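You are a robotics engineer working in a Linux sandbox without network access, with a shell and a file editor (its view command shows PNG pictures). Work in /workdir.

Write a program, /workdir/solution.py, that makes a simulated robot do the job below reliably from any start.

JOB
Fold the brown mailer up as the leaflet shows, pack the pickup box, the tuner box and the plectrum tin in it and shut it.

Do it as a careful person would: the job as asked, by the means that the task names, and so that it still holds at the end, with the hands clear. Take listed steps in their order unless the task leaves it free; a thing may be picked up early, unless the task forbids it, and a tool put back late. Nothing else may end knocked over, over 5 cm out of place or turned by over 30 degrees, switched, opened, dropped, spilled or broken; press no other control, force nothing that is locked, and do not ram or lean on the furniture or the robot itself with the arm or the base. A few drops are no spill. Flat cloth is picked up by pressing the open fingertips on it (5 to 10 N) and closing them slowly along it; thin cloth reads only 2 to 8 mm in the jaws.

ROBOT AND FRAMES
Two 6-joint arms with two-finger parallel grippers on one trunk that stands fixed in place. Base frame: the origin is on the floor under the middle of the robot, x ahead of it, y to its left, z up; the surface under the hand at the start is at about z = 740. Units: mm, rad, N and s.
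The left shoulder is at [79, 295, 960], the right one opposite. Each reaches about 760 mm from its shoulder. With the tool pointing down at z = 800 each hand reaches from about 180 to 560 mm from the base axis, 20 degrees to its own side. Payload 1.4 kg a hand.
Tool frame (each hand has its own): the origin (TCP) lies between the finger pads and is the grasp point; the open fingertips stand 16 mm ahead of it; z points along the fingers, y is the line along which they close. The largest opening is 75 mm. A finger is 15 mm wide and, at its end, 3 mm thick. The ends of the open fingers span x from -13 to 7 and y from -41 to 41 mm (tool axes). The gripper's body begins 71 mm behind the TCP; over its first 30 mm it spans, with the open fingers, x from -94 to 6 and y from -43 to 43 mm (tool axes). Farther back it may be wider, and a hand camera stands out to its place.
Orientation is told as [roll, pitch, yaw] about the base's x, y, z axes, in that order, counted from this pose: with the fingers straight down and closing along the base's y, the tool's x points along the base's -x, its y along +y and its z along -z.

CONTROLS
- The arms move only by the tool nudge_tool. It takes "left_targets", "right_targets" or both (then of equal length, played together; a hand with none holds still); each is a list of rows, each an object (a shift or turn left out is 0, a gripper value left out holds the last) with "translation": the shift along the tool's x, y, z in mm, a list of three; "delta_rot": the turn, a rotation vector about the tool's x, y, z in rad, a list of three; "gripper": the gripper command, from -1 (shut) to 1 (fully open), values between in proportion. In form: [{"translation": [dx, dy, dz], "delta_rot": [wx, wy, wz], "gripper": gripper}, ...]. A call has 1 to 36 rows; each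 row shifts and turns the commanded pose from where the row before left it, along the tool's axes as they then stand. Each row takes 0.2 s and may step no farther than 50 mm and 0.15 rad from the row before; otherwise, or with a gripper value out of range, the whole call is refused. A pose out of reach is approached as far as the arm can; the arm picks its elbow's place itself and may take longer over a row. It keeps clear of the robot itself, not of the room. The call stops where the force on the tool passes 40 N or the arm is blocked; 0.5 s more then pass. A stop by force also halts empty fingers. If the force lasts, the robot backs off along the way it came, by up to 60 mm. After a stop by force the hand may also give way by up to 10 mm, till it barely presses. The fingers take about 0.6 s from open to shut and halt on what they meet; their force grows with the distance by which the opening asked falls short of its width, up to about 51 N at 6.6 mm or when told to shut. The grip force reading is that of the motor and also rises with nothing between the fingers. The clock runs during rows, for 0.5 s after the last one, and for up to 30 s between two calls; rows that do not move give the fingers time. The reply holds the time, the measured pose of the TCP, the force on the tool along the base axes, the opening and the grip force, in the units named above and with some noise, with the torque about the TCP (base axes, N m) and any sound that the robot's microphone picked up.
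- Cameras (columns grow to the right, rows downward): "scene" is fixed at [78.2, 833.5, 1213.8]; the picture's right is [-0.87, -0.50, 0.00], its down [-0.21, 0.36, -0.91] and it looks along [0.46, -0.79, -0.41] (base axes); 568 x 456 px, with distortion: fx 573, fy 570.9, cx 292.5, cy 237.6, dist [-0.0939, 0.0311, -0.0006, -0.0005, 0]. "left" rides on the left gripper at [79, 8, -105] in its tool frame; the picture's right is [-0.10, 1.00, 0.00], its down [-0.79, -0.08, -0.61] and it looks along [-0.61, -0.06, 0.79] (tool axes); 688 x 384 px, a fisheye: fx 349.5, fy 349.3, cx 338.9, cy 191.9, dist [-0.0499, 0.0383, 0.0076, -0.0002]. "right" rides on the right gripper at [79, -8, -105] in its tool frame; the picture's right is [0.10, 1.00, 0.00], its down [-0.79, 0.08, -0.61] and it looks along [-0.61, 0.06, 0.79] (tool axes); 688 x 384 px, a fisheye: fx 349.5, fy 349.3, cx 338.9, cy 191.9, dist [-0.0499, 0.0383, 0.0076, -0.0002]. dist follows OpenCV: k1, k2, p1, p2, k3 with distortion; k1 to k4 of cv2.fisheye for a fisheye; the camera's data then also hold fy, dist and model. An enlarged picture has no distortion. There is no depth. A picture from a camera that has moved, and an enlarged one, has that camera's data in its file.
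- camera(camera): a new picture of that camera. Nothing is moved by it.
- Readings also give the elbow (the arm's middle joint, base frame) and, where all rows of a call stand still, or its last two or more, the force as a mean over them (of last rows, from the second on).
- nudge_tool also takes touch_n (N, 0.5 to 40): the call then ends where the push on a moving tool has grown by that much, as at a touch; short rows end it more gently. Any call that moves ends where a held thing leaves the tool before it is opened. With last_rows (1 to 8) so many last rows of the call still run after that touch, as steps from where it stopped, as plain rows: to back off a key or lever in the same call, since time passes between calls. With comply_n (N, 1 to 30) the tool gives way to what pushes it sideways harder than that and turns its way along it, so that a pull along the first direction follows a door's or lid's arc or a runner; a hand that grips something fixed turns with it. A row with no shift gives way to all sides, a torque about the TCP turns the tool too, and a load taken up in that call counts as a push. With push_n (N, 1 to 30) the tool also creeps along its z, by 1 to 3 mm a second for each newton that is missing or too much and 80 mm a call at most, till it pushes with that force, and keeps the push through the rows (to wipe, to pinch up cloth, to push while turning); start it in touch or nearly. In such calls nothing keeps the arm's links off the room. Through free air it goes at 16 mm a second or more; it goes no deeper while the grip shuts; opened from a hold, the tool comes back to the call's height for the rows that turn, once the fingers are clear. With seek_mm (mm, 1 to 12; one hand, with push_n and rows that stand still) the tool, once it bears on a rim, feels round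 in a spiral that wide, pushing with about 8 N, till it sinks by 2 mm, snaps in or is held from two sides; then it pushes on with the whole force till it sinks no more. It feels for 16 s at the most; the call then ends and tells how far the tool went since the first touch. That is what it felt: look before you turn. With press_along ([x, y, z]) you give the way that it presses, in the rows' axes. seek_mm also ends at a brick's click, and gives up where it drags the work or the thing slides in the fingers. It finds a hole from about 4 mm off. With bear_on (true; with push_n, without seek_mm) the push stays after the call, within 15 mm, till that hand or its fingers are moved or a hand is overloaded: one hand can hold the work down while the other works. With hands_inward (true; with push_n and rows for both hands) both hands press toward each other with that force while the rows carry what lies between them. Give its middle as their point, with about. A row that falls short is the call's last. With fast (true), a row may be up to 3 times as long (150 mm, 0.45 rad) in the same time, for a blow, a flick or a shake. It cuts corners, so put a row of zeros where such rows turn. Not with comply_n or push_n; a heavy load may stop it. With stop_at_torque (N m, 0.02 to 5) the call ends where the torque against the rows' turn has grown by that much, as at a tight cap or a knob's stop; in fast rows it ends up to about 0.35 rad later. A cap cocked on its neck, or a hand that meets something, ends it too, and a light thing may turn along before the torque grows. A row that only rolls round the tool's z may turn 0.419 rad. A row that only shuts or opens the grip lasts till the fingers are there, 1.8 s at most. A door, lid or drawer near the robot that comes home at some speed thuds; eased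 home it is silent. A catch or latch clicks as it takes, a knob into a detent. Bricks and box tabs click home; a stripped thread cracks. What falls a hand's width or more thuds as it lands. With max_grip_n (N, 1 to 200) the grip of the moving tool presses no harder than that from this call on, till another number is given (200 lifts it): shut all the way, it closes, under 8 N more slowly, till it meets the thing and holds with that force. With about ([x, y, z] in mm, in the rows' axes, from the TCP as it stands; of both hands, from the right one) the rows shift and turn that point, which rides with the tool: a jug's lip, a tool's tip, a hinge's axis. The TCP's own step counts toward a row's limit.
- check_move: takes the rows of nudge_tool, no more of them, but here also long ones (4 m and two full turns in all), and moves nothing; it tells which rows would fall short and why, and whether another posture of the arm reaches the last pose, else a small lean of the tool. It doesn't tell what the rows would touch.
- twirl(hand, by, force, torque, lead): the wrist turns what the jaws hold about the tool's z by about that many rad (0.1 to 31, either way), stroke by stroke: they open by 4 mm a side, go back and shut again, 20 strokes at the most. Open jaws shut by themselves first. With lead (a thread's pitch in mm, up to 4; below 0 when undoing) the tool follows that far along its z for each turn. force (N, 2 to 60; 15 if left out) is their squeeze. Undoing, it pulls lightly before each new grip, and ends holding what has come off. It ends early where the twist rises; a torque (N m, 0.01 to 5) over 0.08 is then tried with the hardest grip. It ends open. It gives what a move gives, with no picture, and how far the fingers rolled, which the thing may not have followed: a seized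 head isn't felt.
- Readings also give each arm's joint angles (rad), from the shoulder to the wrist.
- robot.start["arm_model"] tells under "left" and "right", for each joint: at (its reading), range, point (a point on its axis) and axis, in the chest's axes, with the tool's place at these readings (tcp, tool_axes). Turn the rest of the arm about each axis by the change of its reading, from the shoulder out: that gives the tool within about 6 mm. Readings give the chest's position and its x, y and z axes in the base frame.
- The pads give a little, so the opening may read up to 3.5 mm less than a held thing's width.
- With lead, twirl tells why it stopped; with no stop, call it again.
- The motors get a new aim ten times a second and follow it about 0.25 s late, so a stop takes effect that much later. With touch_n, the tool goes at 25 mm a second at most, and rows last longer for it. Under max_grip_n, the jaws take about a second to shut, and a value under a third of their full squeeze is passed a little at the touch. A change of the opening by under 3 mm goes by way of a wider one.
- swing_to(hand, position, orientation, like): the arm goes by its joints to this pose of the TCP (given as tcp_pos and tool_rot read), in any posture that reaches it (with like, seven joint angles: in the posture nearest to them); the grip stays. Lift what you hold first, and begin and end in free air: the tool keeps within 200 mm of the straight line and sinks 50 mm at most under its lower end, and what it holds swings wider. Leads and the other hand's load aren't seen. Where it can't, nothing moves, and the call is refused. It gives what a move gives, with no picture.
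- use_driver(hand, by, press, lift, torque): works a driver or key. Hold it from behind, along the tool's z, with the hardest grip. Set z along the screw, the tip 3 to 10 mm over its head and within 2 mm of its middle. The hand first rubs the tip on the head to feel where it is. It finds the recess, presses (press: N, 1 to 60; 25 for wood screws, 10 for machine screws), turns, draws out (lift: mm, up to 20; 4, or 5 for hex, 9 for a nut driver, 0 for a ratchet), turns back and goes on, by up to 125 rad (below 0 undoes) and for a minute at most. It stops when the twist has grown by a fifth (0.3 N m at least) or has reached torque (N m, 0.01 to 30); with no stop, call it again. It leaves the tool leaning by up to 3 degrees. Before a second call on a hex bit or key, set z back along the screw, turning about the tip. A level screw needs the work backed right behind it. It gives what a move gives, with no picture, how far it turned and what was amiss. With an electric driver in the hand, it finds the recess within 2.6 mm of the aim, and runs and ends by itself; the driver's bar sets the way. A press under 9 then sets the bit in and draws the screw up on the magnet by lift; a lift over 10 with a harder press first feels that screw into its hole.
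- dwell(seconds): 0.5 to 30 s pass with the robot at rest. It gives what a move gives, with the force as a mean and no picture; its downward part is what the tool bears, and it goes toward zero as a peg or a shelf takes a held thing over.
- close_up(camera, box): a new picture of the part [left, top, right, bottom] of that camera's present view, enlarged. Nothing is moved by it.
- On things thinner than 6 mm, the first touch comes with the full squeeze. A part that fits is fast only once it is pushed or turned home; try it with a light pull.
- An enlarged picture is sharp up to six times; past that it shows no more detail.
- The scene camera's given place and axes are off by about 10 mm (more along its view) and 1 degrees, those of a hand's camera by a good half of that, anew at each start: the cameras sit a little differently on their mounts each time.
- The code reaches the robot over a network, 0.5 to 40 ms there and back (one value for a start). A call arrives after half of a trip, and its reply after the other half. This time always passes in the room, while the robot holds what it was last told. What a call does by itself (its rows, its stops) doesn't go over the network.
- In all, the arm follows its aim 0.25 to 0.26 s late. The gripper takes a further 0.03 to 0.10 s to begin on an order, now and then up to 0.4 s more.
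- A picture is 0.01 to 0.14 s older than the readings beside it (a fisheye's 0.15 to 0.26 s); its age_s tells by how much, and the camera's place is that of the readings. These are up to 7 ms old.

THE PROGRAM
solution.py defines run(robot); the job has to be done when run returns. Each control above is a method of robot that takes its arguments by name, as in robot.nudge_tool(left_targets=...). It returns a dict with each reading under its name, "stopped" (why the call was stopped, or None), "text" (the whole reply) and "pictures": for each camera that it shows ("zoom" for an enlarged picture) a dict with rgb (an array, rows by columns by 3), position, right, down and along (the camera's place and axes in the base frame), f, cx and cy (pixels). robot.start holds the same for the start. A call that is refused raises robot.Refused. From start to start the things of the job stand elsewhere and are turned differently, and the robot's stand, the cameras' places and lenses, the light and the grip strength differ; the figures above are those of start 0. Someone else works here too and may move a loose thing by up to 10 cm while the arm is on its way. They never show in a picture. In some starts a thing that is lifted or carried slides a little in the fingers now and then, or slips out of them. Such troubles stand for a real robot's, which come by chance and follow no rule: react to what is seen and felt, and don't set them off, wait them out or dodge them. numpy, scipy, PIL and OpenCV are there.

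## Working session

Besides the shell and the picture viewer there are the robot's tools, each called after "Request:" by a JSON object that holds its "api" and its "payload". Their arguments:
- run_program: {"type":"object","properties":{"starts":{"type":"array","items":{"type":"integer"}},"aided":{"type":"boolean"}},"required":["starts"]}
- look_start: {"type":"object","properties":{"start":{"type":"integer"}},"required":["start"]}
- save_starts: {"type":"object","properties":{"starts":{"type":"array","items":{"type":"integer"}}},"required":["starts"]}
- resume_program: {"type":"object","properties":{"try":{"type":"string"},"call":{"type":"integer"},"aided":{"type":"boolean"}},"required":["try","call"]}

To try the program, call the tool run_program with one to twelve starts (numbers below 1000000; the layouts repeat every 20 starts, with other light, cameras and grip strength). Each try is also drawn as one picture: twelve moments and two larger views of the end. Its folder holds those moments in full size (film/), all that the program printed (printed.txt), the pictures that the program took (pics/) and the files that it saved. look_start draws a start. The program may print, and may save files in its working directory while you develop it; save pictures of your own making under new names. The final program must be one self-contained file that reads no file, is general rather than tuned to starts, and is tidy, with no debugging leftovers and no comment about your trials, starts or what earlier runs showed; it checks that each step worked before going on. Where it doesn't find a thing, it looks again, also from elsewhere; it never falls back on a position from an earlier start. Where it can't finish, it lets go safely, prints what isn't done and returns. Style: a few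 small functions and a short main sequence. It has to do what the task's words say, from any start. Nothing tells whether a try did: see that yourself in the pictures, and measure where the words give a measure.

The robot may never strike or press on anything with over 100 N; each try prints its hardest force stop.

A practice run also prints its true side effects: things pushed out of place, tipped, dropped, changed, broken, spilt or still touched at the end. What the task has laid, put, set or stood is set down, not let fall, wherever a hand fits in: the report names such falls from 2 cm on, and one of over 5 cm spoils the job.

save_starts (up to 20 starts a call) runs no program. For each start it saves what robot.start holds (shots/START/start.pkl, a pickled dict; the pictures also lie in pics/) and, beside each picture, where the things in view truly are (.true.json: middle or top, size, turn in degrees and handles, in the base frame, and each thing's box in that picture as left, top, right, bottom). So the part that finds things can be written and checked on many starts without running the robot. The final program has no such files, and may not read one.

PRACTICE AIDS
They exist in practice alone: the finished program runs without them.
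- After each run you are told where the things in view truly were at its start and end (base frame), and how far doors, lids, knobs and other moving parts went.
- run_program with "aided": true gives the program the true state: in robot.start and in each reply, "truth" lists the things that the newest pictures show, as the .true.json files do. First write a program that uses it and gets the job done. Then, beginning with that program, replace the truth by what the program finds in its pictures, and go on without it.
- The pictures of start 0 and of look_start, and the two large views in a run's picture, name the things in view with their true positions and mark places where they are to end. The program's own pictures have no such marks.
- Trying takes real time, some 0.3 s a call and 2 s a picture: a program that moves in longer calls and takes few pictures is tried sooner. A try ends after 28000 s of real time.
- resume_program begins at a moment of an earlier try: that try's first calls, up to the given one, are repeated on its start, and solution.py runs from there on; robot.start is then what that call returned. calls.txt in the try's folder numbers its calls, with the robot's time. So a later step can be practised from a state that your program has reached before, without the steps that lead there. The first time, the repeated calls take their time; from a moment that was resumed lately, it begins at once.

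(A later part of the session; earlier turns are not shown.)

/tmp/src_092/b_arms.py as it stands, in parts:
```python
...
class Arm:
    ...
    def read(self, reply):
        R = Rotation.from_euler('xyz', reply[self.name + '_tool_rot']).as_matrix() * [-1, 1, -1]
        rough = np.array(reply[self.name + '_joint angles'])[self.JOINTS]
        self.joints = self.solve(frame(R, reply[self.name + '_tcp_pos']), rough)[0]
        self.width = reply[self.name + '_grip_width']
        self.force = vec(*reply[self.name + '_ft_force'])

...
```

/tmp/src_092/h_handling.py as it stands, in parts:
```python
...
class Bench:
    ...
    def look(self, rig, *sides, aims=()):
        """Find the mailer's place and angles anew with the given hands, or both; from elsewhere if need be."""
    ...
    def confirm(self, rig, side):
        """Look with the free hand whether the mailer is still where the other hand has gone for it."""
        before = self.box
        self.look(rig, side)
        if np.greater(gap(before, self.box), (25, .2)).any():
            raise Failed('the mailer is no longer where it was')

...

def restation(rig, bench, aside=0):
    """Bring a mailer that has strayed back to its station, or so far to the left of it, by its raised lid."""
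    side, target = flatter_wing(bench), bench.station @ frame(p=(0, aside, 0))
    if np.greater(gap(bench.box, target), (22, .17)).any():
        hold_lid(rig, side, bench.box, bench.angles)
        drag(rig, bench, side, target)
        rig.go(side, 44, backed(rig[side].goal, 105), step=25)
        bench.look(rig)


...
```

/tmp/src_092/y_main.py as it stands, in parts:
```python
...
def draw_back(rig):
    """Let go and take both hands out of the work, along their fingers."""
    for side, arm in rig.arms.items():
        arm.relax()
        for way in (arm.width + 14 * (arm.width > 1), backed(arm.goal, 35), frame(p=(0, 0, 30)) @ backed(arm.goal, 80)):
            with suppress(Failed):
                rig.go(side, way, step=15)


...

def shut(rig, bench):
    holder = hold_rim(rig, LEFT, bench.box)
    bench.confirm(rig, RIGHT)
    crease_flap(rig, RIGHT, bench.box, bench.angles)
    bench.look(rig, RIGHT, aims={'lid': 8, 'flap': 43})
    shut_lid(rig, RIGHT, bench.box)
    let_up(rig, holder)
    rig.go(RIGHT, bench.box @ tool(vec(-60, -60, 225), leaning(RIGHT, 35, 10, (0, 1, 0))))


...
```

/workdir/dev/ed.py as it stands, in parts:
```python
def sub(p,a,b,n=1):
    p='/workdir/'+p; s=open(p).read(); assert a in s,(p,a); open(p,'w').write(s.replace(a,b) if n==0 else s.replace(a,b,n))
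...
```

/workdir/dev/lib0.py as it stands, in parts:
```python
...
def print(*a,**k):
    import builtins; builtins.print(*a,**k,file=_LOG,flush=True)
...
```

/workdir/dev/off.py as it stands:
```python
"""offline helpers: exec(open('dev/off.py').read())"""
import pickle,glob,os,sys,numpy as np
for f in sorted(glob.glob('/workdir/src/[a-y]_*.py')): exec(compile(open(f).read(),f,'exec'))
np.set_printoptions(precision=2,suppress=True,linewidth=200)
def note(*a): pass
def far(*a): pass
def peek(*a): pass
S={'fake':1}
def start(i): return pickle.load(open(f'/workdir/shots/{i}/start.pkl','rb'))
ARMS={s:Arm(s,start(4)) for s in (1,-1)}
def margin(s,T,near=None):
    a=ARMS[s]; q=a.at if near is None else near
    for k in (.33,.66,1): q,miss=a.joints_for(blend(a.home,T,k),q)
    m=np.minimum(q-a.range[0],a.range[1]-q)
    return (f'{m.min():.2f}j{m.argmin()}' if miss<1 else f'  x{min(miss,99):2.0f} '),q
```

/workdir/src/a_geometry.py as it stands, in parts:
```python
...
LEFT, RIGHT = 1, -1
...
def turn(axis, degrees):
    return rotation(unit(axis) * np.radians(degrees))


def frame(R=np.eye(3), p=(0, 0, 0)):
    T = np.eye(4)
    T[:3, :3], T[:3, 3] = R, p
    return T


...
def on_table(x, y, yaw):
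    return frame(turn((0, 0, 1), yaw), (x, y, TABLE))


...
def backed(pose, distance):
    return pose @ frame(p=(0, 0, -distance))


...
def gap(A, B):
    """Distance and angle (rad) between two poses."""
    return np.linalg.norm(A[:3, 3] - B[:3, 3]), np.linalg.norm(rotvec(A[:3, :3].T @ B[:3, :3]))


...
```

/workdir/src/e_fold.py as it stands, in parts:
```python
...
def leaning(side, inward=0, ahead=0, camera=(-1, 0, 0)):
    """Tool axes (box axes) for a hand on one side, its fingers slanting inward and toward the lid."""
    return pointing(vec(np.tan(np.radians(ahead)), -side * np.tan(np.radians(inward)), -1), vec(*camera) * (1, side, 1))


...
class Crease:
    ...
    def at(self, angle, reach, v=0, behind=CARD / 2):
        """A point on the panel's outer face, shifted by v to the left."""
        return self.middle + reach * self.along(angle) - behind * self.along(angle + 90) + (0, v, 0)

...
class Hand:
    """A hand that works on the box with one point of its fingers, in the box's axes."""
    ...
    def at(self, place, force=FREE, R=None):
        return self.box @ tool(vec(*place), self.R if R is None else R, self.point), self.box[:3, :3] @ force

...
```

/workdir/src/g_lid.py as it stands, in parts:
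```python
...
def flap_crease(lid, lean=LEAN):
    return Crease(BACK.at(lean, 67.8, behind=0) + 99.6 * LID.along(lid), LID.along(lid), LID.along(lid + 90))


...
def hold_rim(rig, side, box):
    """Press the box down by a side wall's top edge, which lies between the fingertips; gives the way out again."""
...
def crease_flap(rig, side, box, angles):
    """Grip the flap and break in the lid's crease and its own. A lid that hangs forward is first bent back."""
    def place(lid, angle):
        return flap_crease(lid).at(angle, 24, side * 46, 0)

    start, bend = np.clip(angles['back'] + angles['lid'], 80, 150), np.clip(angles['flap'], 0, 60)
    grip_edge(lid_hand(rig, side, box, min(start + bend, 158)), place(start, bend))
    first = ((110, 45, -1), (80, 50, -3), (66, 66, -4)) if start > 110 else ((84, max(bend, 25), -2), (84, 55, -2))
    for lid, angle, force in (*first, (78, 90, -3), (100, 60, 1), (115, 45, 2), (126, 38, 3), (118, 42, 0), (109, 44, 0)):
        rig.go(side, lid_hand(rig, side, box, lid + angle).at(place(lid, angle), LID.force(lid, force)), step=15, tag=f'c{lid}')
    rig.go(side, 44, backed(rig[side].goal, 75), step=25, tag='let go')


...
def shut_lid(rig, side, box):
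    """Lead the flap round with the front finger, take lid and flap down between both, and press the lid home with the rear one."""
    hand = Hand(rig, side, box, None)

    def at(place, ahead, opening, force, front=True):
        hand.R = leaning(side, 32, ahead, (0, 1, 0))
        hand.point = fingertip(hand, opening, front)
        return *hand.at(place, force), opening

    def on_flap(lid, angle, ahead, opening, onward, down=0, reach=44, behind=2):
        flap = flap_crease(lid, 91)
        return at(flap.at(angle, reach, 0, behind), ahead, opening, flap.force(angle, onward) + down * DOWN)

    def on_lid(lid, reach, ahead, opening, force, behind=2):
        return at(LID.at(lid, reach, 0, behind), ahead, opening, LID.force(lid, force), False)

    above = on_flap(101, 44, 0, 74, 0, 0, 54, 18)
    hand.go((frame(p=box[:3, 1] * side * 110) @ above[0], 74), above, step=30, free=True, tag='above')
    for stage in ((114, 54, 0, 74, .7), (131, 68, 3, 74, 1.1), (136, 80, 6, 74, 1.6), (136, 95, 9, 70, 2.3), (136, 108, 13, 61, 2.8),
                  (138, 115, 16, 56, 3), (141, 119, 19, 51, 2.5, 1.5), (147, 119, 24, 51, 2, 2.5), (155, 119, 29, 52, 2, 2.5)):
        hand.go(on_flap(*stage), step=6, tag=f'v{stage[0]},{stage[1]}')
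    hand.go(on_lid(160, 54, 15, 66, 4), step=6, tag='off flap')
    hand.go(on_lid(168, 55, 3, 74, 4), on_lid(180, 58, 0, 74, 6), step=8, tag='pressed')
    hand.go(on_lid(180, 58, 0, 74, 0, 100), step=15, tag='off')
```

View /tmp/a.png

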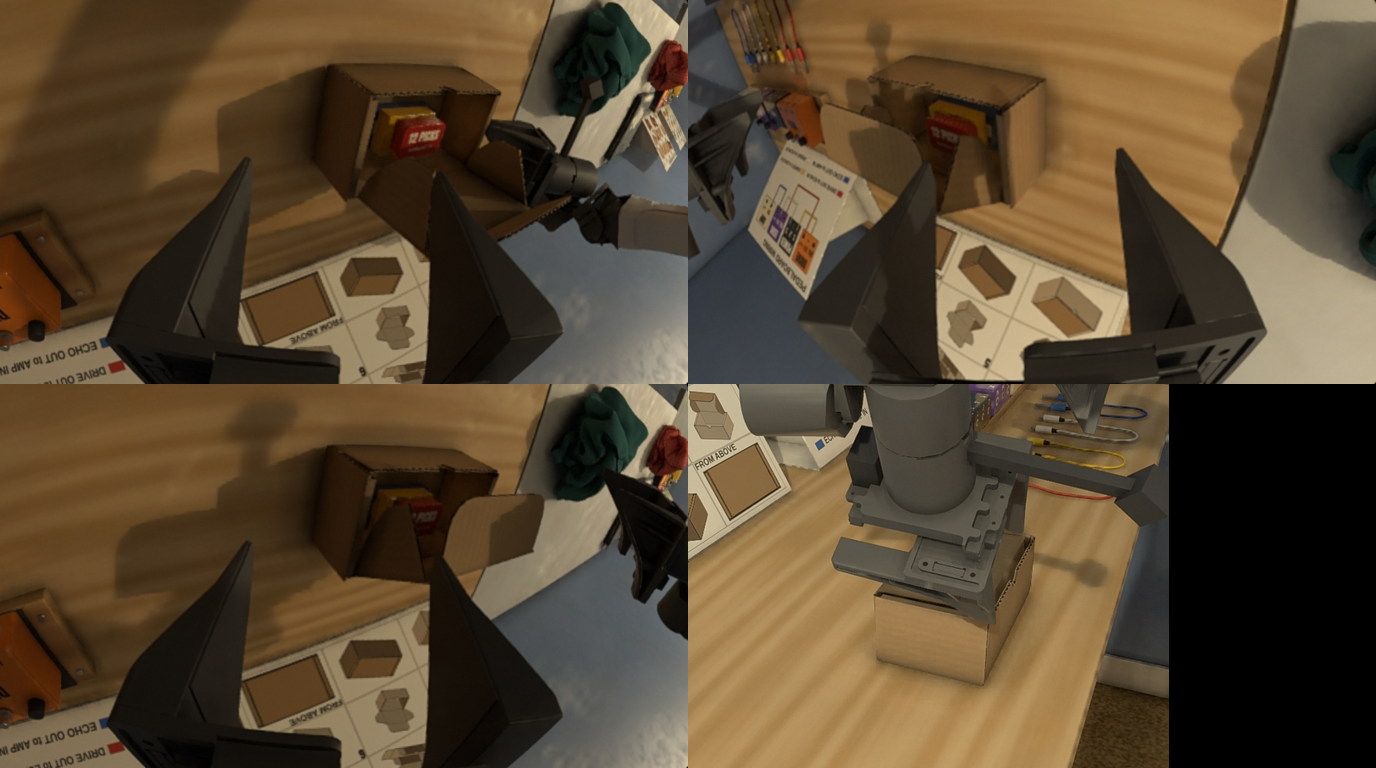

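```bash
cd /workdir; sed -n 66,290p src/e_fold.py; cat > /tmp/m.py <<'E'
exec(open('dev/off.py').read())
side=-1
for lid,fl,ang in ((125,70,158),(140,30,158),(140,30,140),(126,38,164),(84,55,139),(80,0,80)):
  print(lid,fl,ang)
  for sl in (55,65,75,85,95):
    row=[]
    for x,y,yaw in ((382,-30,0),(382,20,-4),(382,90,0),(370,20,-8),(365,-30,-10),(395,90,8)):
        box=on_table(x,y,yaw); h=Hand(None,side,box,turn((0,1,0),90-ang)@leaning(side,min(sl,89.9),0,(0,1,0)))
        if sl>90: h.R=turn((0,1,0),90-ang)@turn((1,0,0),sl-89.9)@leaning(side,89.9,0,(0,1,0))
        T=h.at(flap_crease(lid).at(min(fl,60),24,side*46,0))[0]
        row.append(margin(side,T)[0]+'/'+margin(side,backed(T,50))[0]+'/'+margin(side,backed(T,90))[0])
    print('  ',sl,' | '.join(row))
E
OMP_NUM_THREADS=1 python3 /tmp/m.py
```

```text
def hold_down(rig, side, box, place, inward=25, ahead=0, opening=0, force=21, brace=FREE, entry=None):
    """Press the fingertips on the card, so that the other hand can work on it; gives the way out again.

    With an entry the hand comes down at that u, leaning away from the lid, whose top edge its wrist would meet.
    """
    R = leaning(side, inward, ahead, (0, 1, 0))
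    tilted, over = (R, place) if entry is None else (leaning(side, inward, 16, (0, 1, 0)), (entry, place[1]))
    hand = Hand(rig, side, box, R, lowest_tip(R, opening))
    way = [(*hand.at((*over, 105), R=tilted), 0), (*hand.at((*over, 16), R=tilted), 0), (*hand.at((*place, 13)), opening)]
    hand.go(*way)
    hand.go(hand.at((*place, CARD - 1)), force * DOWN, step=10)
    hand.go((force - np.clip(rig[side].force[2] - 21, 0, 5)) * DOWN + brace, step=10, tag='hold')
    return side, way[::-1]


def let_up(rig, hold):
    side, way = hold
    rig.go(side, FREE, step=12)
    rig.go(side, way[0], step=12)
    rig.go(side, *way[1:])


def carry(rig, side, moves, **options):
    """Take the hand through moves of the room, each counted from where the hand is now."""
    start = rig[side].goal
    return rig.go(side, *[move @ start for move in moves], **options)


def stand_by(rig, side, box):
    """Bring a working hand out to the side of the box."""
    rig.go(side, box @ tool(vec(-45, side * 195, 130), leaning(side, 25, 10)), free=True)


def set_crease(rig):
    """A crease that is kept bent for a while springs back less."""
    rig.take(rig.robot.dwell(seconds=25))


def pinch_panel(rig, side, box, u, root, length, top, ahead=0):
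    """Take hold of a flat panel's outer edge: one fingertip pushes against the edge and rises, lets go and slides under."""
    inward, edge = vec(0, -side, 0), vec(u, side * (root + length), 0)
    crease = Crease((u, side * root, CARD / 2), -inward)
    for lean, margin in ((45, 6), (50, 9), (42, 9), (48, 12)):
        R, start = leaning(side, lean, ahead), edge - margin * inward
        hand = Hand(rig, side, box, R, lowest_pad(R, 24))
        hand.go((*hand.at(start + (0, 0, 50)), 24), hand.at(start + (0, 0, 10)))
        hand.go(hand.at(start), 5 * DOWN, step=8)
        hand.go(2 * DOWN, hand.at(edge, 2 * DOWN + 3 * inward), hand.at(edge, 3 * DOWN + 8 * inward), step=1.5, tag='in')
        hand.go(*[hand.at(crease.at(angle, length, behind=0), np.interp(angle, (30, 60), (8, 4)) * inward)
                  for angle in np.linspace(0, top, 5)], step=6, tag='pried')
        hand.go(FREE, hand.at(crease.at(top, length + 15, side * top * .6)), hand.at(start + (0, 0, 6)), step=15, tag='let')
        hand.go(hand.at(edge + 20 * inward + (0, 0, 6)), hand.at(crease.at(45, length - 20)), step=8)
        hand.point = TIP
        hand.go((*hand.at(crease.at(45, length - 20, behind=0), R=leaning(side, 45, ahead)), 0), step=3, rest=2, tag='pinch')
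        if rig[side].width > 1:
            return
    raise Failed('a flat panel could not be lifted')


def grip_edge(hand, place, opening=60, distance=105):
    """Slip the open fingers over an edge and shut them."""
    pose = hand.at(place)[0]
    hand.go((backed(pose, distance), opening), pose, step=30, free=True)
    hand.go(20, 0, rest=2, tag='gripped')
    if hand.rig[hand.side].width < 1:
        raise Failed('the card is not in the fingers')


def wing_slant(rig, side, box):
    """How far the fingers must slant ahead to reach the edge of a flat wing."""
    def reached(ahead):
        return rig[side].reaches(*[box @ tool(vec(182, side * v, w), leaning(side, 45, ahead)) for v, w in ((150, 55), (150, 0), (104, 24))])
    return next(filter(reached, (0, 8, 16)), 24)


def pry_side(rig, box):
    """The side whose wing is better within reach."""
    return min(NAME, key=lambda side: 5 * wing_slant(rig, side, box) + apply(box, (177, side * 135, 0))[0])


def start_walls(rig, side, box):
    """With a wing in the hand, bend the front and the back wall so far that a finger fits under each."""
    holder = hold_down(rig, -side, box, (-72, -side * 40), ahead=-10, opening=20, force=18)
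    carry(rig, side, [FRONT.turned(box, -angle) for angle in (10, 20, 30, 40, 28, 16)], step=20, tag='front')
    let_up(rig, holder)
    carry(rig, side, [FRONT.turned(box, angle) for angle in (8, 16)], step=20)
    holder = hold_down(rig, -side, box, (-25, -side * 30), opening=20)
    carry(rig, side, [BACK.turned(box, angle) for angle in (15, 30, 45, 58, 70)], step=20, tag='back')
    set_crease(rig)
    carry(rig, side, [BACK.turned(box, angle) for angle in (-14, -28)], step=20, tag='eased')
    let_up(rig, holder)


def fold_back(rig, side, box, angles):
    """Push the back wall far over with the fingers' straight edge, so that it springs back to upright."""
    def at(angle, reach, v, force=0):
        return hand.at(BACK.at(angle, reach, side * v), BACK.force(angle, force))

    hand, start = Hand(rig, side, box, leaning(side, 45), (4, 0, 16)), min(angles['back'] - 7, 55)
    hand.go((*at(start + 8, 110, 185), 0), at(start, 105, 160), at(start + 1, 105, 110), step=25, tag='under')
    stages = ((40, 105, 90, .5), (54, 100, 72, 1), (66, 88, 66, 1.3), (80, 68, 66, 2), (95, 60, 66, 2.5), (110, 61, 66, 3.5))
    hand.go(*[at(*stage) for stage in stages if stage[0] > start + 3], step=12, tag='b110')
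    reach = 62
    for angle, force in ((123, 3.5), (134, 4), (149, 14)):
        reach += np.clip(62 - np.linalg.norm((hand.place - BACK.middle)[::2]), -8, 8)
        hand.go(at(angle, reach, 66, force), step=10, rest=1, tag=f'b{angle}' if angle < 140 else 'back')
    set_crease(rig)
    hand.go(*[at(angle, 55, 66) for angle in (136, 113, 90, 68)], hand.at(BACK.at(66, 55, side * 190) + (0, 0, 50)), step=20, tag='off')


def fold_front(rig, side, box):
    """Hook a finger under the front wall's edge and push the wall far over."""
    R = leaning(side, 30, 20, (0, 1, 0))
    hand = Hand(rig, side, box, R)

    def at(angle, reach, opening, v, force=FREE):
        hand.point = lowest_pad(R, opening)
        return *hand.at(FRONT.at(angle, reach, side * v), force), opening

    hand.go((*hand.at((-100, side * 110, 110)), 60), at(30, 85, 60, 24), at(4, 76, 60, 24))
    hand.go(at(4, 63, 60, 24, vec(4, 0, 0)), at(12, 61, 60, 24, vec(5, 0, 1)), at(25, 58, 55, 24, vec(5, 0, 1)),
            at(45, 55, 45, 30, vec(4, 0, 1)), step=8, tag='a45')
    hand.go(*[at(angle, 53, 24, v, FRONT.force(angle, force)) for angle, v, force in ((70, 48, 2.5), (95, 64, 2.5), (120, 70, 3), (143, 70, 6))],
            step=12, rest=3, tag='front')
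    set_crease(rig)
    hand.go(at(135, 55, 24, 70), at(110, 58, 30, 70), at(90, 60, 30, 70), at(78, 62, 30, 70), at(78, 110, 30, 70), step=20, tag='off')


def hold_wall(rig, side, box, angles):
    """Grip the front wall, stand it upright and press the box down by it; gives the way out again."""
    hand, u = Hand(rig, side, box, leaning(side, 42, 0, (0, 1, 0))), FRONT.at(angles['front'], 50)[0] + 3
    hand.go((*hand.at((u, side * 80, 115)), 56), hand.at((u, side * 40, 44)), step=30)
    hand.go((*hand.at((-56, side * 40, 44)), 24), (*hand.at((-51.5, side * 40, 44)), 0), step=6, rest=2, tag='grip')
    if rig[side].width < 1:
        raise Failed('the front wall is not in the fingers')
    hand.go(22 * DOWN, step=10, tag='hold')
    return side, [(*hand.at((-54, side * 40, 44)), 36), hand.at((-56, side * 80, 115))]


def ear_hand(rig, side, box, wall):
    return Hand(rig, side, box, leaning(side, 33, 12, (-.25, -1, 0)) if wall is FRONT else leaning(side, 35, 0, (-.1, -1, 0)))


def fold_ear(rig, side, box, wall, lean=66):
    """Push an ear round till it points into the box. The wall gives way to the push, first inward, then outward."""
    def ear(tilt):
        return Crease(wall.at(tilt, 32, side * 85, 0), (0, side, 0), wall.along(tilt + 90))

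    hand, flat = ear_hand(rig, side, box, wall), ear(min(lean, 66))
    hand.go((*hand.at(flat.at(0, 85, behind=22) + (0, 0, 50)), 0), hand.at(flat.at(0, 60, behind=22) + (0, 0, 15)),
            hand.at(flat.at(0, 33, behind=20) + (0, 0, 8)), step=30)
    stages = ((10, 84, 1), (40, 86, 1.5), (70, 85, 1.7), (100, 78, 2), (125, 70, 2.5), (142, 64, 3.5))
    hand.go(*[hand.at(ear(tilt).at(angle, 33, behind=4), ear(tilt).force(angle, force)) for angle, tilt, force in stages], step=10, rest=2, tag='ear')
    set_crease(rig)
    hand.go(*[hand.at(ear(tilt).at(angle, 34, behind=4)) for angle, tilt in ((130, 66), (100, 70), (75, 70), (60, 70))],
            hand.at(ear(70).at(55, 34, side * 60, 4) + (0, 0, 30)), step=20, tag='off')


def fold_side(rig, side, box, angles):
    """Raise a side against the ears and roll its inner wall over them. A side that is already curled is taken between open fingers."""
    outer, inner = Crease((-26, side * 88, 1.5), (0, side, 0)), Crease((0, side * 85, 71), (0, 0, 1), (0, -side, 0))
    rise, curl = angles[NAME[side] + ' outer'], angles[NAME[side] + ' top'] + angles[NAME[side] + ' inner']
    if rise + curl < 30:
        pinch_panel(rig, side, box, -26, 135, 94, 60)
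        carry(rig, side, [outer.turned(box, angle) for angle in (15, 30, 45)], step=20, tag='carried')
        rig.go(side, 30, backed(rig[side].goal, 45), step=15, tag='released')
    opening, under = (74, outer.at(np.clip(rise - 8, 7, 15), 62)) if curl > 60 else (0, outer.at(15, 100))
    hand = Hand(rig, side, box, leaning(side, 45), (0, side * opening / 2, 16))
    hand.go((*hand.at(outer.at(45, 185)), opening), hand.at(outer.at(15, 160)), hand.at(under), step=25, tag='under')
    hand.go(*[hand.at(outer.at(angle, 60, behind=4), outer.force(angle, force), leaning(side, inward, ahead))
              for angle, force, inward, ahead in ((40, 1.5, 45, 10), (60, 1.5, 45, 20), (75, 2, 40, 28), (90, 3, 40, 28))], step=12, tag='s90')

    def at(angle, reach, opening, force, inward=0, onward=1):
        hand.R = leaning(side, inward, 33 + 13 * onward)
        hand.point = vec(-2, -side * opening / 2, 16)
        return *hand.at(inner.at(angle, reach, behind=5) + (30 * onward - 3, 0, 0), inner.force(angle, force)), opening

    if curl > 60:
        stages = ((90, 36, 50, 2, 18), (110, 40, 48, 2, 16), (130, 44, 42, 2, 7))
    else:
        stages = ((0, 48, 0, 1.5, 35, 0), (30, 48, 30, 1.5, 24, .5), (60, 48, 70, 2, 18), (90, 48, 74, 2, 18), (110, 48, 66, 2, 16), (130, 48, 50, 2, 7))
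    hand.go(*[at(*stage) for stage in stages[:-2]], step=10, tag='half'); ang(rig, side, 'half')
    hand.go(*[at(*stage) for stage in stages[-2:]], at(148, 51, 37, 1), at(157, 52, 29, 0), step=10, tag='rolled'); ang(rig, side, 'rolled')
    lock_side(rig, side, box)


def lock_side(rig, side, box):
    """Squeeze the double wall shut with the fingertips, low down, and press its top with the palm till the tab clicks."""
    hand, arm, clicks = Hand(rig, side, box, leaning(side, 0, 46)), rig[side], rig.clicks
    low = hand.at((28, side * 84.5, 24))[0]
    for lift in (0, 3, 6):
        hand.go((*hand.at((28, side * 77, 21), lift * DOWN), 27), step=6, tag='down'); ang(rig, side, 'down')
        hand.go((low, -lift * DOWN, 9.3), step=2, rest=2, tag='low'); ang(rig, side, 'low')
        if arm.width < 13:
            break
    if arm.width > 22:
        raise Failed('the double wall is not between the fingers')
    for force in (25, 30):
        with suppress(Failed):
            arm.contact = PALM
            hand.go((low, 12 * DOWN, 9.3), step=4, tag='body'); ang(rig, side, 'body')
            hand.go((), rest=12, push_n=force, press_along=(-arm.pose[2, :3]).tolist(), tag='push')
        ang(rig, side, 'pushed')
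        if rig.clicks > clicks:
            break
    hand.go((FREE, 13), step=10); ang(rig, side, 'open')
    arm.contact = TIP
    hand.go((*hand.at((25, side * 84.5, 60)), 30), hand.at((15, side * 84.5, 125)), step=15, free=True, tag='off'); ang(rig, side, 'off')


def flatten_wing(rig, side, box, angles):
    """Squeeze a wing flat with the lid, and stand the back wall upright by it."""
    def at(angle, out, behind):
        R = turn((0, 1, 0), angle - 90).T @ leaning(side, 45, 0, (0, -1, 0))
        return hand.at(BACK.at(angle, 112 + out, side * (70 + out), behind), R=R)

    hand, start = Hand(rig, side, box, None), np.clip(angles['back'] + 5, 65, 85)
    behind = 112 * sin(start - angles['back']) - 55 * sin(angles['lid']) - 29 * sin(angles[NAME[side] + ' wing']) - 6
    hand.go((*at(start, 75, behind), 75), at(start, 0, behind), step=30, tag='around')
    hand.go((*at(88, 0, 0), 20), (*at(92, 0, 0), 0), step=8, rest=2, tag='flat')
    rig.take(rig.robot.dwell(seconds=15))
    hand.go((*at(86, 0, 0), 40), at(86, 75, 0), step=20, tag='off')
125 70 158
   55 0.00j3/  x21 /  x28  | 0.05j3/  x 9 /  x29  | 0.19j3/0.14j3/0.01j2 | 0.03j3/  x13 /  x31  |   x 8 /  x35 /  x42  | 0.24j3/0.20j3/0.09j2
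   65   x 3 /  x 9 /  x12  |   x 4 /  x14 /  x27  | 0.07j3/0.00j3/  x 2  |   x 6 /  x21 /  x39  |   x25 /  x39 /  x44  | 0.16j3/0.13j3/0.14j3
   75   x 4 /0.04j3/0.06j4 |   x 8 /  x 9 /  x12  |   x 2 /  x 5 /  x 6  |   x12 /  x17 /  x29  |   x15 /  x29 /  x26  | 0.10j3/0.08j3/0.13j3
   85   x 5 /0.00j4/  x18  |   x11 /  x 9 /  x 5  |   x 6 /  x 8 /  x 7  |   x16 /  x15 /  x11  |   x17 /  x54 /  x 6  | 0.01j3/0.01j3/0.09j4
   95   x 8 /  x24 /  x40  |   x14 /  x10 /  x12  |   x11 /  x11 /  x 9  |   x18 /  x15 /  x 9  |   x17 /  x10 /  x20  |   x 5 /  x 5 /  x14 
140 30 158
   55   x21 /  x33 /  x37  |   x 3 /  x20 /  x38  | 0.10j3/0.02j3/  x 8  |   x 4 /  x21 /  x38  |   x16 /  x43 /  x50  | 0.13j3/0.08j3/0.02j2
   65   x 9 /  x21 /  x18  |   x10 /  x20 /  x38  |   x 2 /  x 7 /  x24  |   x12 /  x32 /  x49  |   x33 /  x50 /  x53  | 0.05j3/0.00j3/0.00j3
   75   x 9 /  x 3 /0.00j5 |   x14 /  x15 /  x20  |   x 8 /  x11 /  x12  |   x18 /  x26 /  x40  |   x26 /  x40 /  x62  | 0.00j3/  x 2 /0.00j3
   85   x 8 /0.00j4/  x19  |   x16 /  x14 /  x 8  |   x12 /  x13 /  x12  |   x22 /  x21 /  x20  |   x23 /  x32 /  x19  |   x 4 /  x 3 /0.00j3
   95   x 8 /  x24 /  x41  |   x17 /  x12 /  x12  |   x15 /  x14 /  x11  |   x23 /  x19 /  x11  |   x22 /  x11 /  x19  |   x 8 /  x 7 /  x14 
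140 30 140
   55 0.09j2/0.00j2/0.00j2 | 0.19j2/0.05j2/  x 3  | 0.40j2/0.24j2/0.13j2 | 0.16j2/0.02j2/  x 6  | 0.01j2/  x13 /  x14  | 0.45j2/0.31j2/0.22j2
   65 0.09j2/0.02j2/0.05j2 | 0.16j2/0.01j2/  x 9  | 0.36j2/0.19j2/0.08j2 | 0.11j2/  x 9 /  x20  |   x 7 /  x23 /  x24  | 0.45j2/0.32j2/0.24j2
   75 0.14j2/0.11j2/  x 2  | 0.04j3/0.04j2/  x 4  | 0.15j3/0.13j3/0.11j2 |   x 3 /  x10 /  x21  |   x11 /  x23 /  x18  | 0.31j3/0.37j2/0.32j4
   85   x 2 /0.00j4/  x17  |   x 9 /  x 6 /  x 1  |   x 4 /  x 5 /  x 4  |   x14 /  x13 /  x26  |   x15 /  x17 /  x 4  | 0.08j3/0.12j3/0.09j4
   95   x11 /  x24 /  x39  |   x19 /  x15 /  x13  |   x16 /  x16 /  x14  |   x24 /  x21 /  x14  |   x23 /  x15 /  x20  |   x10 /  x10 /  x14 
126 38 164
   55   x 7 /  x30 /  x37  |   x 5 /  x15 /  x38  | 0.06j3/  x 1 /  x 5  |   x 5 /  x19 /  x39  |   x13 /  x43 /  x51  | 0.10j3/0.03j3/0.00j3
   65   x 8 /  x14 /  x17  |   x 9 /  x33 /  x34  |   x 2 /  x 7 /  x 9  |   x11 /  x26 /  x46  |   x19 /  x46 /  x50  | 0.06j3/0.00j3/  x 1 
   75   x 7 /  x 3 /0.05j4 |   x11 /  x12 /  x17  |   x 5 /  x 9 /  x10  |   x15 /  x22 /  x33  |   x19 /  x33 /  x30  | 0.02j3/0.00j3/0.00j3
   85   x 6 /0.00j4/  x18  |   x12 /  x10 /  x 6  |   x 7 /  x 9 /  x 8  |   x17 /  x16 /  x12  |   x18 /  x49 /  x 7  | 0.00j3/  x 1 /0.02j3
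   95   x 6 /  x24 /  x41  |   x12 /  x 8 /  x11  |   x 9 /  x 9 /  x 7  |   x17 /  x14 /  x 8  |   x16 /  x 8 /  x19  |   x 4 /  x 4 /  x14 
84 55 139
   55 0.51j2/0.44j2/0.42j2 | 0.54j2/0.43j2/0.37j2 | 0.74j2/0.60j2/0.51j2 | 0.47j2/0.35j2/0.29j2 | 0.35j2/0.26j2/0.23j2 | 0.80j5/0.74j2/0.66j2
   65 0.51j2/0.45j4/0.34j4 | 0.52j2/0.41j2/0.36j2 | 0.70j2/0.57j2/0.48j2 | 0.43j2/0.31j2/0.25j2 | 0.32j2/0.23j2/0.20j2 | 0.70j4/0.61j4/0.52j4
   75 0.35j4/0.21j4/0.12j4 | 0.52j2/0.43j2/0.32j4 | 0.59j3/0.56j4/0.46j4 | 0.42j2/0.31j2/0.26j2 | 0.32j2/0.24j2/0.24j2 | 0.48j4/0.37j4/0.28j4
   85 0.13j4/0.00j4/  x13  | 0.29j3/0.21j4/0.09j4 | 0.36j3/0.33j4/0.23j4 | 0.21j3/0.23j3/0.17j4 | 0.20j3/0.17j4/0.02j4 | 0.28j4/0.16j4/0.07j4
   95   x34 /  x23 /  x36  |   x 5 /  x 7 /  x13  | 0.00j3/  x 4 /  x 6  |   x 7 /  x 9 /  x 9  |   x 9 /  x 9 /  x20  | 0.00j3/  x 5 /  x14 
80 0 80
   55 0.44j3/0.17j3/  x 3  | 0.58j4/0.49j3/0.29j3 | 0.61j4/0.53j3/0.34j3 | 0.61j4/0.57j4/0.46j3 | 0.57j4/0.54j4/0.33j3 | 0.10j2/  x 5 /  x10 
   65 0.36j4/0.27j3/0.00j3 | 0.43j4/0.38j4/0.36j4 | 0.47j4/0.42j4/0.38j4 | 0.47j4/0.41j4/0.37j4 | 0.42j4/0.37j4/0.35j4 | 0.40j4/0.36j3/0.05j3
   75 0.19j4/0.18j4/  x 2  | 0.29j4/0.22j4/0.19j4 | 0.36j4/0.28j4/0.23j4 | 0.35j4/0.26j4/0.21j4 | 0.28j4/0.20j4/0.18j4 | 0.25j4/0.20j4/0.18j4
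   85 0.05j4/0.01j4/  x 9  | 0.21j4/0.10j4/0.02j4 | 0.30j4/0.19j4/0.11j4 | 0.28j4/0.16j4/0.06j4 | 0.19j4/0.06j4/0.01j4 | 0.16j4/0.07j4/0.01j4
   95   x 8 /  x16 /  x24  |   x 2 /  x 7 /  x10  | 0.11j3/  x 1 /  x 6  |   x 3 /  x 8 /  x10  |   x 7 /  x10 /  x17  | 0.12j3/  x 3 /  x 8 
```

```bash
cd /workdir; sed -n '/INJECT side/,$p' runs/094_start123456/log.txt | sed -E 's/ (pb|tb|pt)@[^ ]+//g; s/l:[^ ]+ e[^ ]+ F[^ ]+ w[0-9]+ //' | cut -c1-170 | head -75; cat src/d_mailer.py | sed -n 60,140p
```

```text
TROUBLE INJECT side
[282] r:27,-73,31 e1,2,7 F-1,0,2 w29 bm@375,75,741,0,0 lfe=80 fw=85
[285] r:28,-67,33 e1,5,2 F-0,0,1 w43 bm@376,74,741,0,0 riw=130 rbe=89 row=89 rwt=12
[286] r:1,-71,53 e-0,2,-1 F0,1,-1 w44 bm@353,69,753,-3,5 riw=128 bw=85
[287] r:-33,-73,112 e-1,-0,-3 F1,-1,-1 w44 bm@321,60,795,-5,16 riw=125 row=87 rwt=10
[288] r:-83,-169,169 e-1,2,-1 F-0,-1,-0 w75 bm@304,78,741,0,0 riw=79 rwt=6 row=51 rfe=87 rbe=85
[292]look [305.   77.   -0.7] q10 q33 f=84 lw=-2 ro=46 rt=44 ri=44 | err [ 0.2  1.  -0.1] lfe:80 rt:6 ri:79
== the right side 1 647.1
[293] r:-13,-175,170 e-0,2,-0 F-0,0,-0 w75 l=-5
   FAR 1 left [380.4 249.3 902.7] 3.9 [-0.2  0.5  1.7  1.4  0.5 -2. ]
[294]gripped r:-13,-175,170 e-0,2,-0 F-1,-0,-1 w75 bm@310,78,742,-1,0 l=-2
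[295]stood r:-13,-175,170 e-0,2,-0 F-1,0,-1 w75 bm@309,77,742,-1,0 bw=87
[298]look [308.5  75.5  -1. ] q36 f=78 b=87 lw=1 | err [-1.3  0.5  0.6] lfe:80 rt:6 ri:79
[299]dragged r:-21,-170,171 e-0,-1,1 F-0,0,-1 w75 bm@381,63,742,1,0 fw=81
[302]look [382.  60.   0.] q36 f=82 | err [ 0.3 -0.2 -0.4] lfe:80 rt:6 ri:79
[303] r:-83,-169,170 e2,1,-0 F1,0,1 w75 bm@381,63,741,1,0 l=-4
[308]look [381.5  61.    0. ] q36 lw=-1 | err [-0.1  0.8 -0.4] lfe:80 rt:6 ri:79
[310]grip r:-85,-172,170 e-0,-1,-0 F-0,0,0 w75 bm@378,61,742,0,0 fw=90 bw=83
[311]hold r:-85,-172,170 e-0,-1,-0 F1,-0,-1 w75 bm@379,61,742,0,0
[314]look [377.5  60.   -0.3] q36 f=90 b=81 l=-2 rw=3 | err [-2.1  1.7  0.2] lfe:80 rt:6 ri:79
[315]around r:64,-69,117 e-0,1,4 F1,-0,-0 w75 
[316]flat r:48,-71,112 e-0,-0,-1 F1,-0,-1 w2 rlw=-0 l=-1 rbe=88
   FAR 2 right [424.2 -21.6 864.7] 3.1 [0.3 0.6 1.9 0.3 0.8 2. ]
[318]off r:62,-145,186 e-3,0,-1 F-0,1,-1 w40 rlw=7 bw=87 l=-4
[321]look [377.5  60.   -0.3] q36 f=93 b=85 | err [-2.1  1.7  0.2] lfe:80 rt:6 ri:79
[322]under r:-19,-123,48 e6,-1,5 F-2,-3,2 w75 bm@379,61,741,0,0 rwt=8 row=61 riw=98 rbe=85 rlw=25 bw=78
[323]s90 r:-25,-61,86 e1,2,1 F0,-3,2 w75 bm@379,61,742,0,0 riw=79 rwt=6 rfe=91 row=90 rbe=90 rlw=13 bw=76
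[324]half r:18,-76,59 e-7,-3,-7 F-0,-2,2 w50 bm@380,62,741,1,0 riw=107 rwt=9 row=80 rbe=87
   half [ 80.5   9.1 106.7] tab 33.0 56.2 N 0.4 w 50.5 walls 90.0 75.9
[325]rolled r:38,-60,58 e11,14,33 F-9,-12,16 w40 bm@391,69,741,4,0 riw=119 rwt=-2 row=91 rbe=112 rfe=127 bw=78
   rolled [ 91.2  -2.3 118.7] tab 25.6 44.5 N 53.7 w 40.3 walls 89.4 78.1
[326]down r:40,-62,57 e11,14,36 F-10,-9,18 w40 bm@391,70,741,4,0 riw=121 rbe=110 rfe=124
   down [ 91.2  -3.5 120.7] tab 26.2 43.7 N 53.8 w 39.7 walls 89.3 78.0
[327]low r:41,-65,58 e12,19,33 F-10,-5,13 w35 bm@392,70,741,4,0 riw=126 rwt=-6 rbe=103 rfe=116
   low [ 91.1  -5.8 126.3] tab 28.5 40.3 N 53.6 w 34.7 walls 89.2 77.7
[328]down r:40,-65,56 e11,12,34 F-12,-10,20 w33 riw=129 rbe=100 rfe=112
   down [ 91.   -5.7 129. ] tab 30.4 37.6 N 53.7 w 32.6 walls 89.2 77.6
[329]low r:43,-76,49 e15,8,24 F-2,-3,4 w11 rwt=49 riw=124 rbe=90 rfe=90
   low [ 90.4  49.4 124.3] tab 75.1 5.4 N 15.1 w 11.3 walls 89.3 77.7
[330]body r:41,-77,43 e12,8,18 F-2,-1,15 w10 rwt=57 riw=121
   body [ 90.4  56.9 121.1] tab 79.7 4.3 N 9.7 w 10.2 walls 89.3 77.8
[331]push r:43,-77,27 e14,8,2 F-5,-5,28 w10 rwt=59
   pushed [ 90.4  59.3 120. ] tab 81.1 4.0 N 10.2 w 10.2 walls 89.2 78.1
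[332]body r:43,-77,27 e14,8,2 F-5,-6,26 w10 
   body [ 90.4  59.6 119.9] tab 81.3 4.0 N 10.1 w 10.2 walls 89.2 78.2
[333]push r:42,-77,22 e13,7,-3 F-6,-7,34 w10 riw=119
   pushed [ 90.3  60.7 118.9] tab 81.4 3.9 N 9.2 w 10.2 walls 89.2 78.5
[334] r:47,-75,30 e17,9,5 F-6,-5,22 w12 riw=115 rwt=62
   open [ 90.4  62.1 115. ] tab 78.3 3.8 N 4.0 w 12.4 walls 89.0 78.8
[335]off r:5,-90,79 e-10,-5,-46 F1,2,-1 w30 bm@392,70,742,4,0 riw=80 rwt=34 row=62 rbe=85
   off [61.8 34.1 79.5] tab 50.6 73.9 N 0.1 w 29.5 walls 89.0 78.9
[337] r:-44,-192,131 e1,3,1 F0,1,-0 w30 bm@387,63,742,1,0
[338] r:-44,-192,131 e1,3,1 F-1,-1,-0 w30 bm@387,63,741,1,0 fw=82 row=52
[344]look [387.   61.5   0.7] q35 f=83 b=78 ro=49 rt=57 ri=57 rw=11 | err [-0.6  1.3  0.2] lfe:80 rt:34 ri:79
== the right side 2 775.4
[346]grip r:-96,-172,170 e0,-1,-0 F0,-1,-1 w75 bm@387,61,742,1,0 fw=90
[347]hold r:-96,-172,170 e0,-1,-0 F0,0,-0 w75 
[350]look [386.5  59.5   1. ] q37 f=90 rw=8 | err [-1.1  1.4  0.6] lfe:80 rt:34 ri:79
[351]around r:70,-70,114 e-0,0,2 F-4,-1,-0 w75 
[352]flat r:46,-71,111 e-1,-1,-2 F1,0,0 w2 rlw=0 l=-2 rbe=88
[354]off r:64,-144,183 e-0,1,-5 F-1,2,-2 w40 rlw=7 bw=86 l=-4
[357]look [385.5  60.    1. ] q37 b=86 | err [-2.1  1.9  0.6] lfe:80 rt:34 ri:79
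[358]under r:-23,-127,48 e2,-5,5 F1,-3,1 w75 bm@387,62,741,2,0 rbe=85 rlw=16 bw=82
[359]s90 r:-27,-61,90 e-1,2,4 F-1,-3,0 w75 bm@387,62,742,2,0 row=90 rbe=90 rlw=13 bw=79
[360]half r:18,-78,61 e-7,-6,-5 F0,1,0 w50 bm@388,62,741,2,0 riw=82 row=78
   half [78.5 33.7 81.9] tab 32.0 57.8 N 0.7 w 50.3 walls 89.8 79.0
[361]rolled r:35,-65,58 e9,10,34 F-9,-10,14 w38 bm@395,67,741,4,0 riw=122 rwt=-4 row=91 rbe=111 rfe=122 bw=82
   rolled [ 91.2  -3.8 121.9] tab 26.7 42.7 N 47.2 w 37.7 walls 89.2 81.7
[362]down r:37,-65,58 e9,11,36 F-11,-8,16 w37 bm@396,68,741,5,0 rbe=109 rfe=120
   down [ 91.1  -4.3 123.4] tab 27.5 41.8 N 43.2 w 37.2 walls 89.2 81.6
[363]low r:38,-68,59 e9,16,34 F-10,-6,15 w32 rwt=-6 riw=129 rbe=103 rfe=112
   low [ 91.   -6.5 129.2] tab 30.1 38.2 N 53.9 w 31.6 walls 89.1 81.4
   [364] left the tool
[365]down r:25,-74,22 e-3,2,1 F-1,-1,1 w27 bm@399,66,742,3,0 riw=127 rfe=90 rbe=90 rwt=34 fw=88
   down [ 90.3  33.6 127.4] tab 61.6 10.0 N 0.6 w 27.1 walls 87.9 81.3
        eyes = np.einsum('hkij,hki->hkj', R, apply(inverse(box), self.view.pose[:3, 3]).astype('f4') - t)
        sight = eyes[:, OWNERS] - POINTS
        on_face = POINTS + np.sign(sight) * np.float32([0, 0, CARD / 2])
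        points = np.einsum('hnij,hnj->hni', R[:, OWNERS], on_face) + t[:, OWNERS]
        u, v, w = np.moveaxis((points[:, None] - t[:, :, None]) @ R, -1, 0)
        share = (CARD / 2 - w) / (eyes[..., 2:] - w + 1e-9)
        met = panel_at(u + share * (eyes[..., :1] - u), v + share * (eyes[..., 1:2] - v))
        hidden = ((met == panels) & (OWNERS != panels) & (share > .003) & (share < 1)).any(1)
        facing = np.clip(8 * abs(sight[..., 2]) / np.linalg.norm(sight, axis=2), .3, 1)
        return points, np.einsum('hnij,nj->hni', R[:, OWNERS], WAYS), ~hidden * np.where(ON_CREASE, 1, facing)

    def match(self, points, ways, weights, bar=.1):
        """How far each row of edge points, given in the room, does better on the picture's edges than the bar."""
        px = self.view.pixels(points)
        dx, dy = np.moveaxis(self.view.pixels(points + ways) - px, -1, 0)
        x, y = np.moveaxis(np.clip(px + .5, 0, np.subtract(self.clear.shape[::-1], 1)).astype(int), -1, 0)
        direction = np.round(np.arctan2(dy, dx) * 12 / np.pi).astype(int) % 12
        return ((self.maps[direction, y, x] - bar) * self.clear[y, x] * weights * np.minimum(np.hypot(dx, dy), 1.2)).sum(-1)


def merits(pictures, box, rows, bar=.1):
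    shown = (picture.shown(box, rows) for picture in pictures)
    return sum(picture.match(apply(box, points), ways @ box[:3, :3].T, weights, bar)
               for picture, (points, ways, weights) in zip(pictures, shown))


def best_place(pictures, box, angles, reach, step, spin):
    """The place near the given one at which a mailer with these angles fits the pictures best."""
    shifts = grid(*[np.arange(-reach, reach + .1, step)] * 2, 0).reshape(-1, 1, 3)
    shown, found = [picture.shown(box, angles[None]) for picture in pictures], []
    for yaw in np.arange(-spin, spin + .01, step * 2 / 3):
        T = spun(box, yaw)
        scores = sum(picture.match(apply(T, points[weights > 0]) + shifts, ways[weights > 0] @ T[:3, :3].T, weights[weights > 0])
                     for picture, (points, ways, weights) in zip(pictures, shown))
        found.append((scores.max(), frame(p=shifts[scores.argmax(), 0]) @ T))
    return max(found, key=lambda place: place[0])[1]


def fit_mailer(pictures, box, angles, turns, likely):
    """Make the given turns of creases, and shift the whole, till the model fits the pictures; gives merit, place and angles."""
    for steps, search in ((range(-176, 177, 4), (9, 1.5, 3)), (range(-12, 13, 2), (3, 1, 4 / 3)), (range(-2, 3), (1, .5, 2 / 3))):
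        for ways in turns:
            rows = angles + vec(*product(steps, repeat=len(ways))) @ ways
            rows = rows[np.isfinite(likely(rows))]
            scores = merits(pictures, box, rows) + likely(rows)
            angles = rows[scores.argmax()]
        box = best_place(pictures, box, angles, *search)
    return scores.max(), box, angles


def contents_show(views, box):
    """Whether one of the things is seen through the mailer's mouth."""
    mouth = apply(box, grid(np.arange(-40, 41, 4), np.arange(-68, 69, 4), 70))
    return any(np.nansum(view.sample(coloured(view, name)[0].astype('f4'), mouth)) > 8 for view in views for name in THINGS)


def sight_mailer(rig, views, box, angles, aims):
    """The mailer's place and angles, or None if it is not made out. The aims are angles that may have come about since."""
    def likely(rows):
        near = np.maximum(*(weight * np.exp(-((rows - start) / 12) ** 2) for weight, start in zip((1, .7), starts)))
        possible = (rows >= LEAST) & (rows <= MOST) & (abs(rows - starts[1]) <= 48 + 200 * turning(*aims))
        return np.where(possible, 2 * near, -np.inf).sum(1) - 60 * is_open * (rows @ turning('back', 'lid') > 165)

    def turning(*names):
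        return np.isin(list(PANELS), names) * 1.0

    pictures, is_open = [Edges(rig, view) for view in views], contents_show(views, box)
    starts = [vec(*{**angles, **changes}.values()) for changes in (aims, {})]
    loose = [name for name in PANELS if name in ('front', 'back', 'lid', 'left wing', 'right wing', *aims) and 'inner' not in name]
    turns = [[turning('lid'), turning('flap')]] if 'flap' in aims else []
    turns += [[turning(name, name.replace('top', 'inner'))] for name in loose] + [[turning('back') - turning('lid')]]
    for search in ((18, 3, 6), (124, 4, 32)):
        _, place, fitted = max((fit_mailer(pictures, best_place(pictures, box, start, *search), start, turns, likely)
                                for start in starts[:1 + bool(aims)]), key=lambda fit: fit[0])
        S['q'] = .1 + .1 * merits(pictures, place, fitted[None])[0] / (merits(pictures, place, fitted[None])[0] - merits(pictures, place, fitted[None], .2)[0]); S.setdefault('qs', []).append(S['q']); S.setdefault('bs', []).append(place)
        if merits(pictures, place, fitted[None], S.get('bar', .24))[0] > 0:
            return place, dict(zip(PANELS, fitted))
    return None
```

```bash
cd /workdir; cp -r src dev/src_094; dev/py - <<'E'
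from ed import *
sub('/workdir/src/g_lid.py',"""(131, 68, 3, 74, 1.1), (136, 80, 6, 74, 1.6), (136, 95, 9, 70, 2.3), (136, 108, 13, 61, 2.8),
                  (138, 115, 16, 56, 3), (141, 119, 19, 51, 2.5, 1.5), (147, 119, 24, 51, 2, 2.5), (155, 119, 29, 52, 2, 2.5)):""",
"""(130, 70, 3, 64, 1.1), (135, 82, 6, 64, 1.6), (136, 95, 9, 60, 2.3), (136, 108, 13, 55, 2.8),
                  (138, 115, 16, 55, 3), (141, 119, 19, 51, 2.5, 1.5), (147, 119, 24, 51, 2, 2.5), (155, 119, 29, 52, 2, 2.5)):""")
sub('/workdir/src/g_lid.py',"""min(start + bend, 158)), place(start, bend))
    first = ((110, 45, -1), (80, 50, -3), (66, 66, -4)) if start > 110 else""","""min(start + bend, 148)), place(start, bend), distance=105 if start < 105 else 75)
    first = ((110, 45, -1), (80, 50, -3), (66, 66, -4)) if start > 122 else""")
sub('/workdir/src/y_main.py',"""        for way in (arm.width + 14 * (arm.width > 1), backed(arm.goal, 35), frame(p=(0, 0, 30)) @ backed(arm.goal, 80)):""",
"""        parted = arm.width > 1
        for way in (arm.width + 14 * parted, backed(arm.goal, 30), 75 * parted, frame(p=(0, 0, 30)) @ backed(arm.goal, 80)):""")
sub('/workdir/src/y_main.py',"""def shut(rig, bench):
    holder = hold_rim(rig, LEFT, bench.box)
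    bench.confirm(rig, RIGHT)
    crease_flap(rig, RIGHT, bench.box, bench.angles)
    bench.look(rig, RIGHT, aims={'lid': 8, 'flap': 43})
""","""def shut(rig, bench):
    restation(rig, bench, slack=(35, .25))
    angles = bench.angles
    holder = hold_rim(rig, LEFT, bench.box)
    bench.confirm(rig, RIGHT)
    if angles['back'] + angles['lid'] < 106 or angles['flap'] < 50:
        crease_flap(rig, RIGHT, bench.box, {**bench.angles, 'flap': angles['flap']})
        bench.look(rig, RIGHT, aims={'lid': 8, 'flap': 43})
""")
sub('/workdir/src/h_handling.py',"""def restation(rig, bench, aside=0):""","""def restation(rig, bench, aside=0, slack=(22, .17)):""")
sub('/workdir/src/h_handling.py',"""gap(bench.box, target), (22, .17)).any():
        hold_lid""","""gap(bench.box, target), slack).any():
        hold_lid""")
E
for f in runs/08[7-9]*/log.txt runs/09[04]*/log.txt; do echo "$(grep '^lane' $f) $(grep -B1 '== shutting the lid 0' $f | head -1 | cut -c1-60)"; done | grep look
```

```text
lane 90 [428]look [387.  102.5  -2.7] q31 lw=103 rw=105 | err [-0.9 
lane 90 [460]look [389.5  77.   -1. ] q32 lw=104 rw=104 | err [-1.7 
lane 55 [438]look [396.  69.  -4.] q32 l=-3 lw=102 rw=103 | err [-0.
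lane 20 [447]look [395.   21.5  -0.3] q33 l=-5 lw=103 rw=104 | err [
lane 20 [428]look [389.5  28.5  -2.7] q32 b=92 l=-11 lw=104 rw=105 |
lane -35 [437]look [379.  -33.5  -0.7] q31 lw=103 rw=102 | err [-1.1 
lane 60 [456]look [383.  72.  -1.] q32 lw=103 rw=102 | err [-1.4 -1.
lane 20 [461]look [381.5   8.5  -3.7] q29 b=86 l=-3 lw=104 rw=103 | 
lane 75 [455]look [400.5  86.   -7.3] q34 l=-7 lw=103 rw=102 | err [
lane 60 [438]look [395.5  70.   -3. ] q31 b=89 l=-11 lw=105 rw=101 |
lane -35 [428]look [394.5 -29.5  -3.7] q33 l=1 lw=104 rw=102 | err [-
lane 60 [436]look [378.5  51.5   0. ] q32 lw=100 rw=103 | err [-1.8 
lane 20 [874]look [387.5  18.5  -2.7] q34 b=90 l=-10 lw=103 rw=104 |
lane -35 [472]look [388.  -25.5   0. ] q30 lw=101 rw=103 | err [ 0.1 
lane 70 [473]look [399.   86.   -3.7] q31 lw=105 rw=102 | err [-0.4 
lane 90 [513]look [383.5  98.   -3. ] q32 lw=101 rw=104 | err [-1.4 
lane 90 [436]look [382.  96.  -0.] q33 l=-8 lw=101 rw=103 | err [ 0.
lane 20 [523]look [387.   24.5  -3.3] q32 lw=103 rw=103 | err [-0.4 
lane -20 [428]look [377.  -21.    0.7] q28 lw=103 rw=104 | err [-1.2 
lane 60 [433]look [391.   55.5  -0.7] q30 lw=104 rw=102 | err [-1.5 
lane 20 [498]look [377.   29.5  -3.7] q31 l=3 lw=101 rw=100 | err [ Traceback (most recent call last):
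  File "<stdin>", line 2, in <module>
  File "/workdir/dev/ed.py", line 2, in sub
    p='/workdir/'+p; s=open(p).read(); assert a in s,(p,a); open(p,'w').write(s.replace(a,b) if n==0 else s.replace(a,b,n))
                       ~~~~^^^
FileNotFoundError: [Errno 2] No such file or directory: '/workdir//workdir/src/g_lid.py'
```

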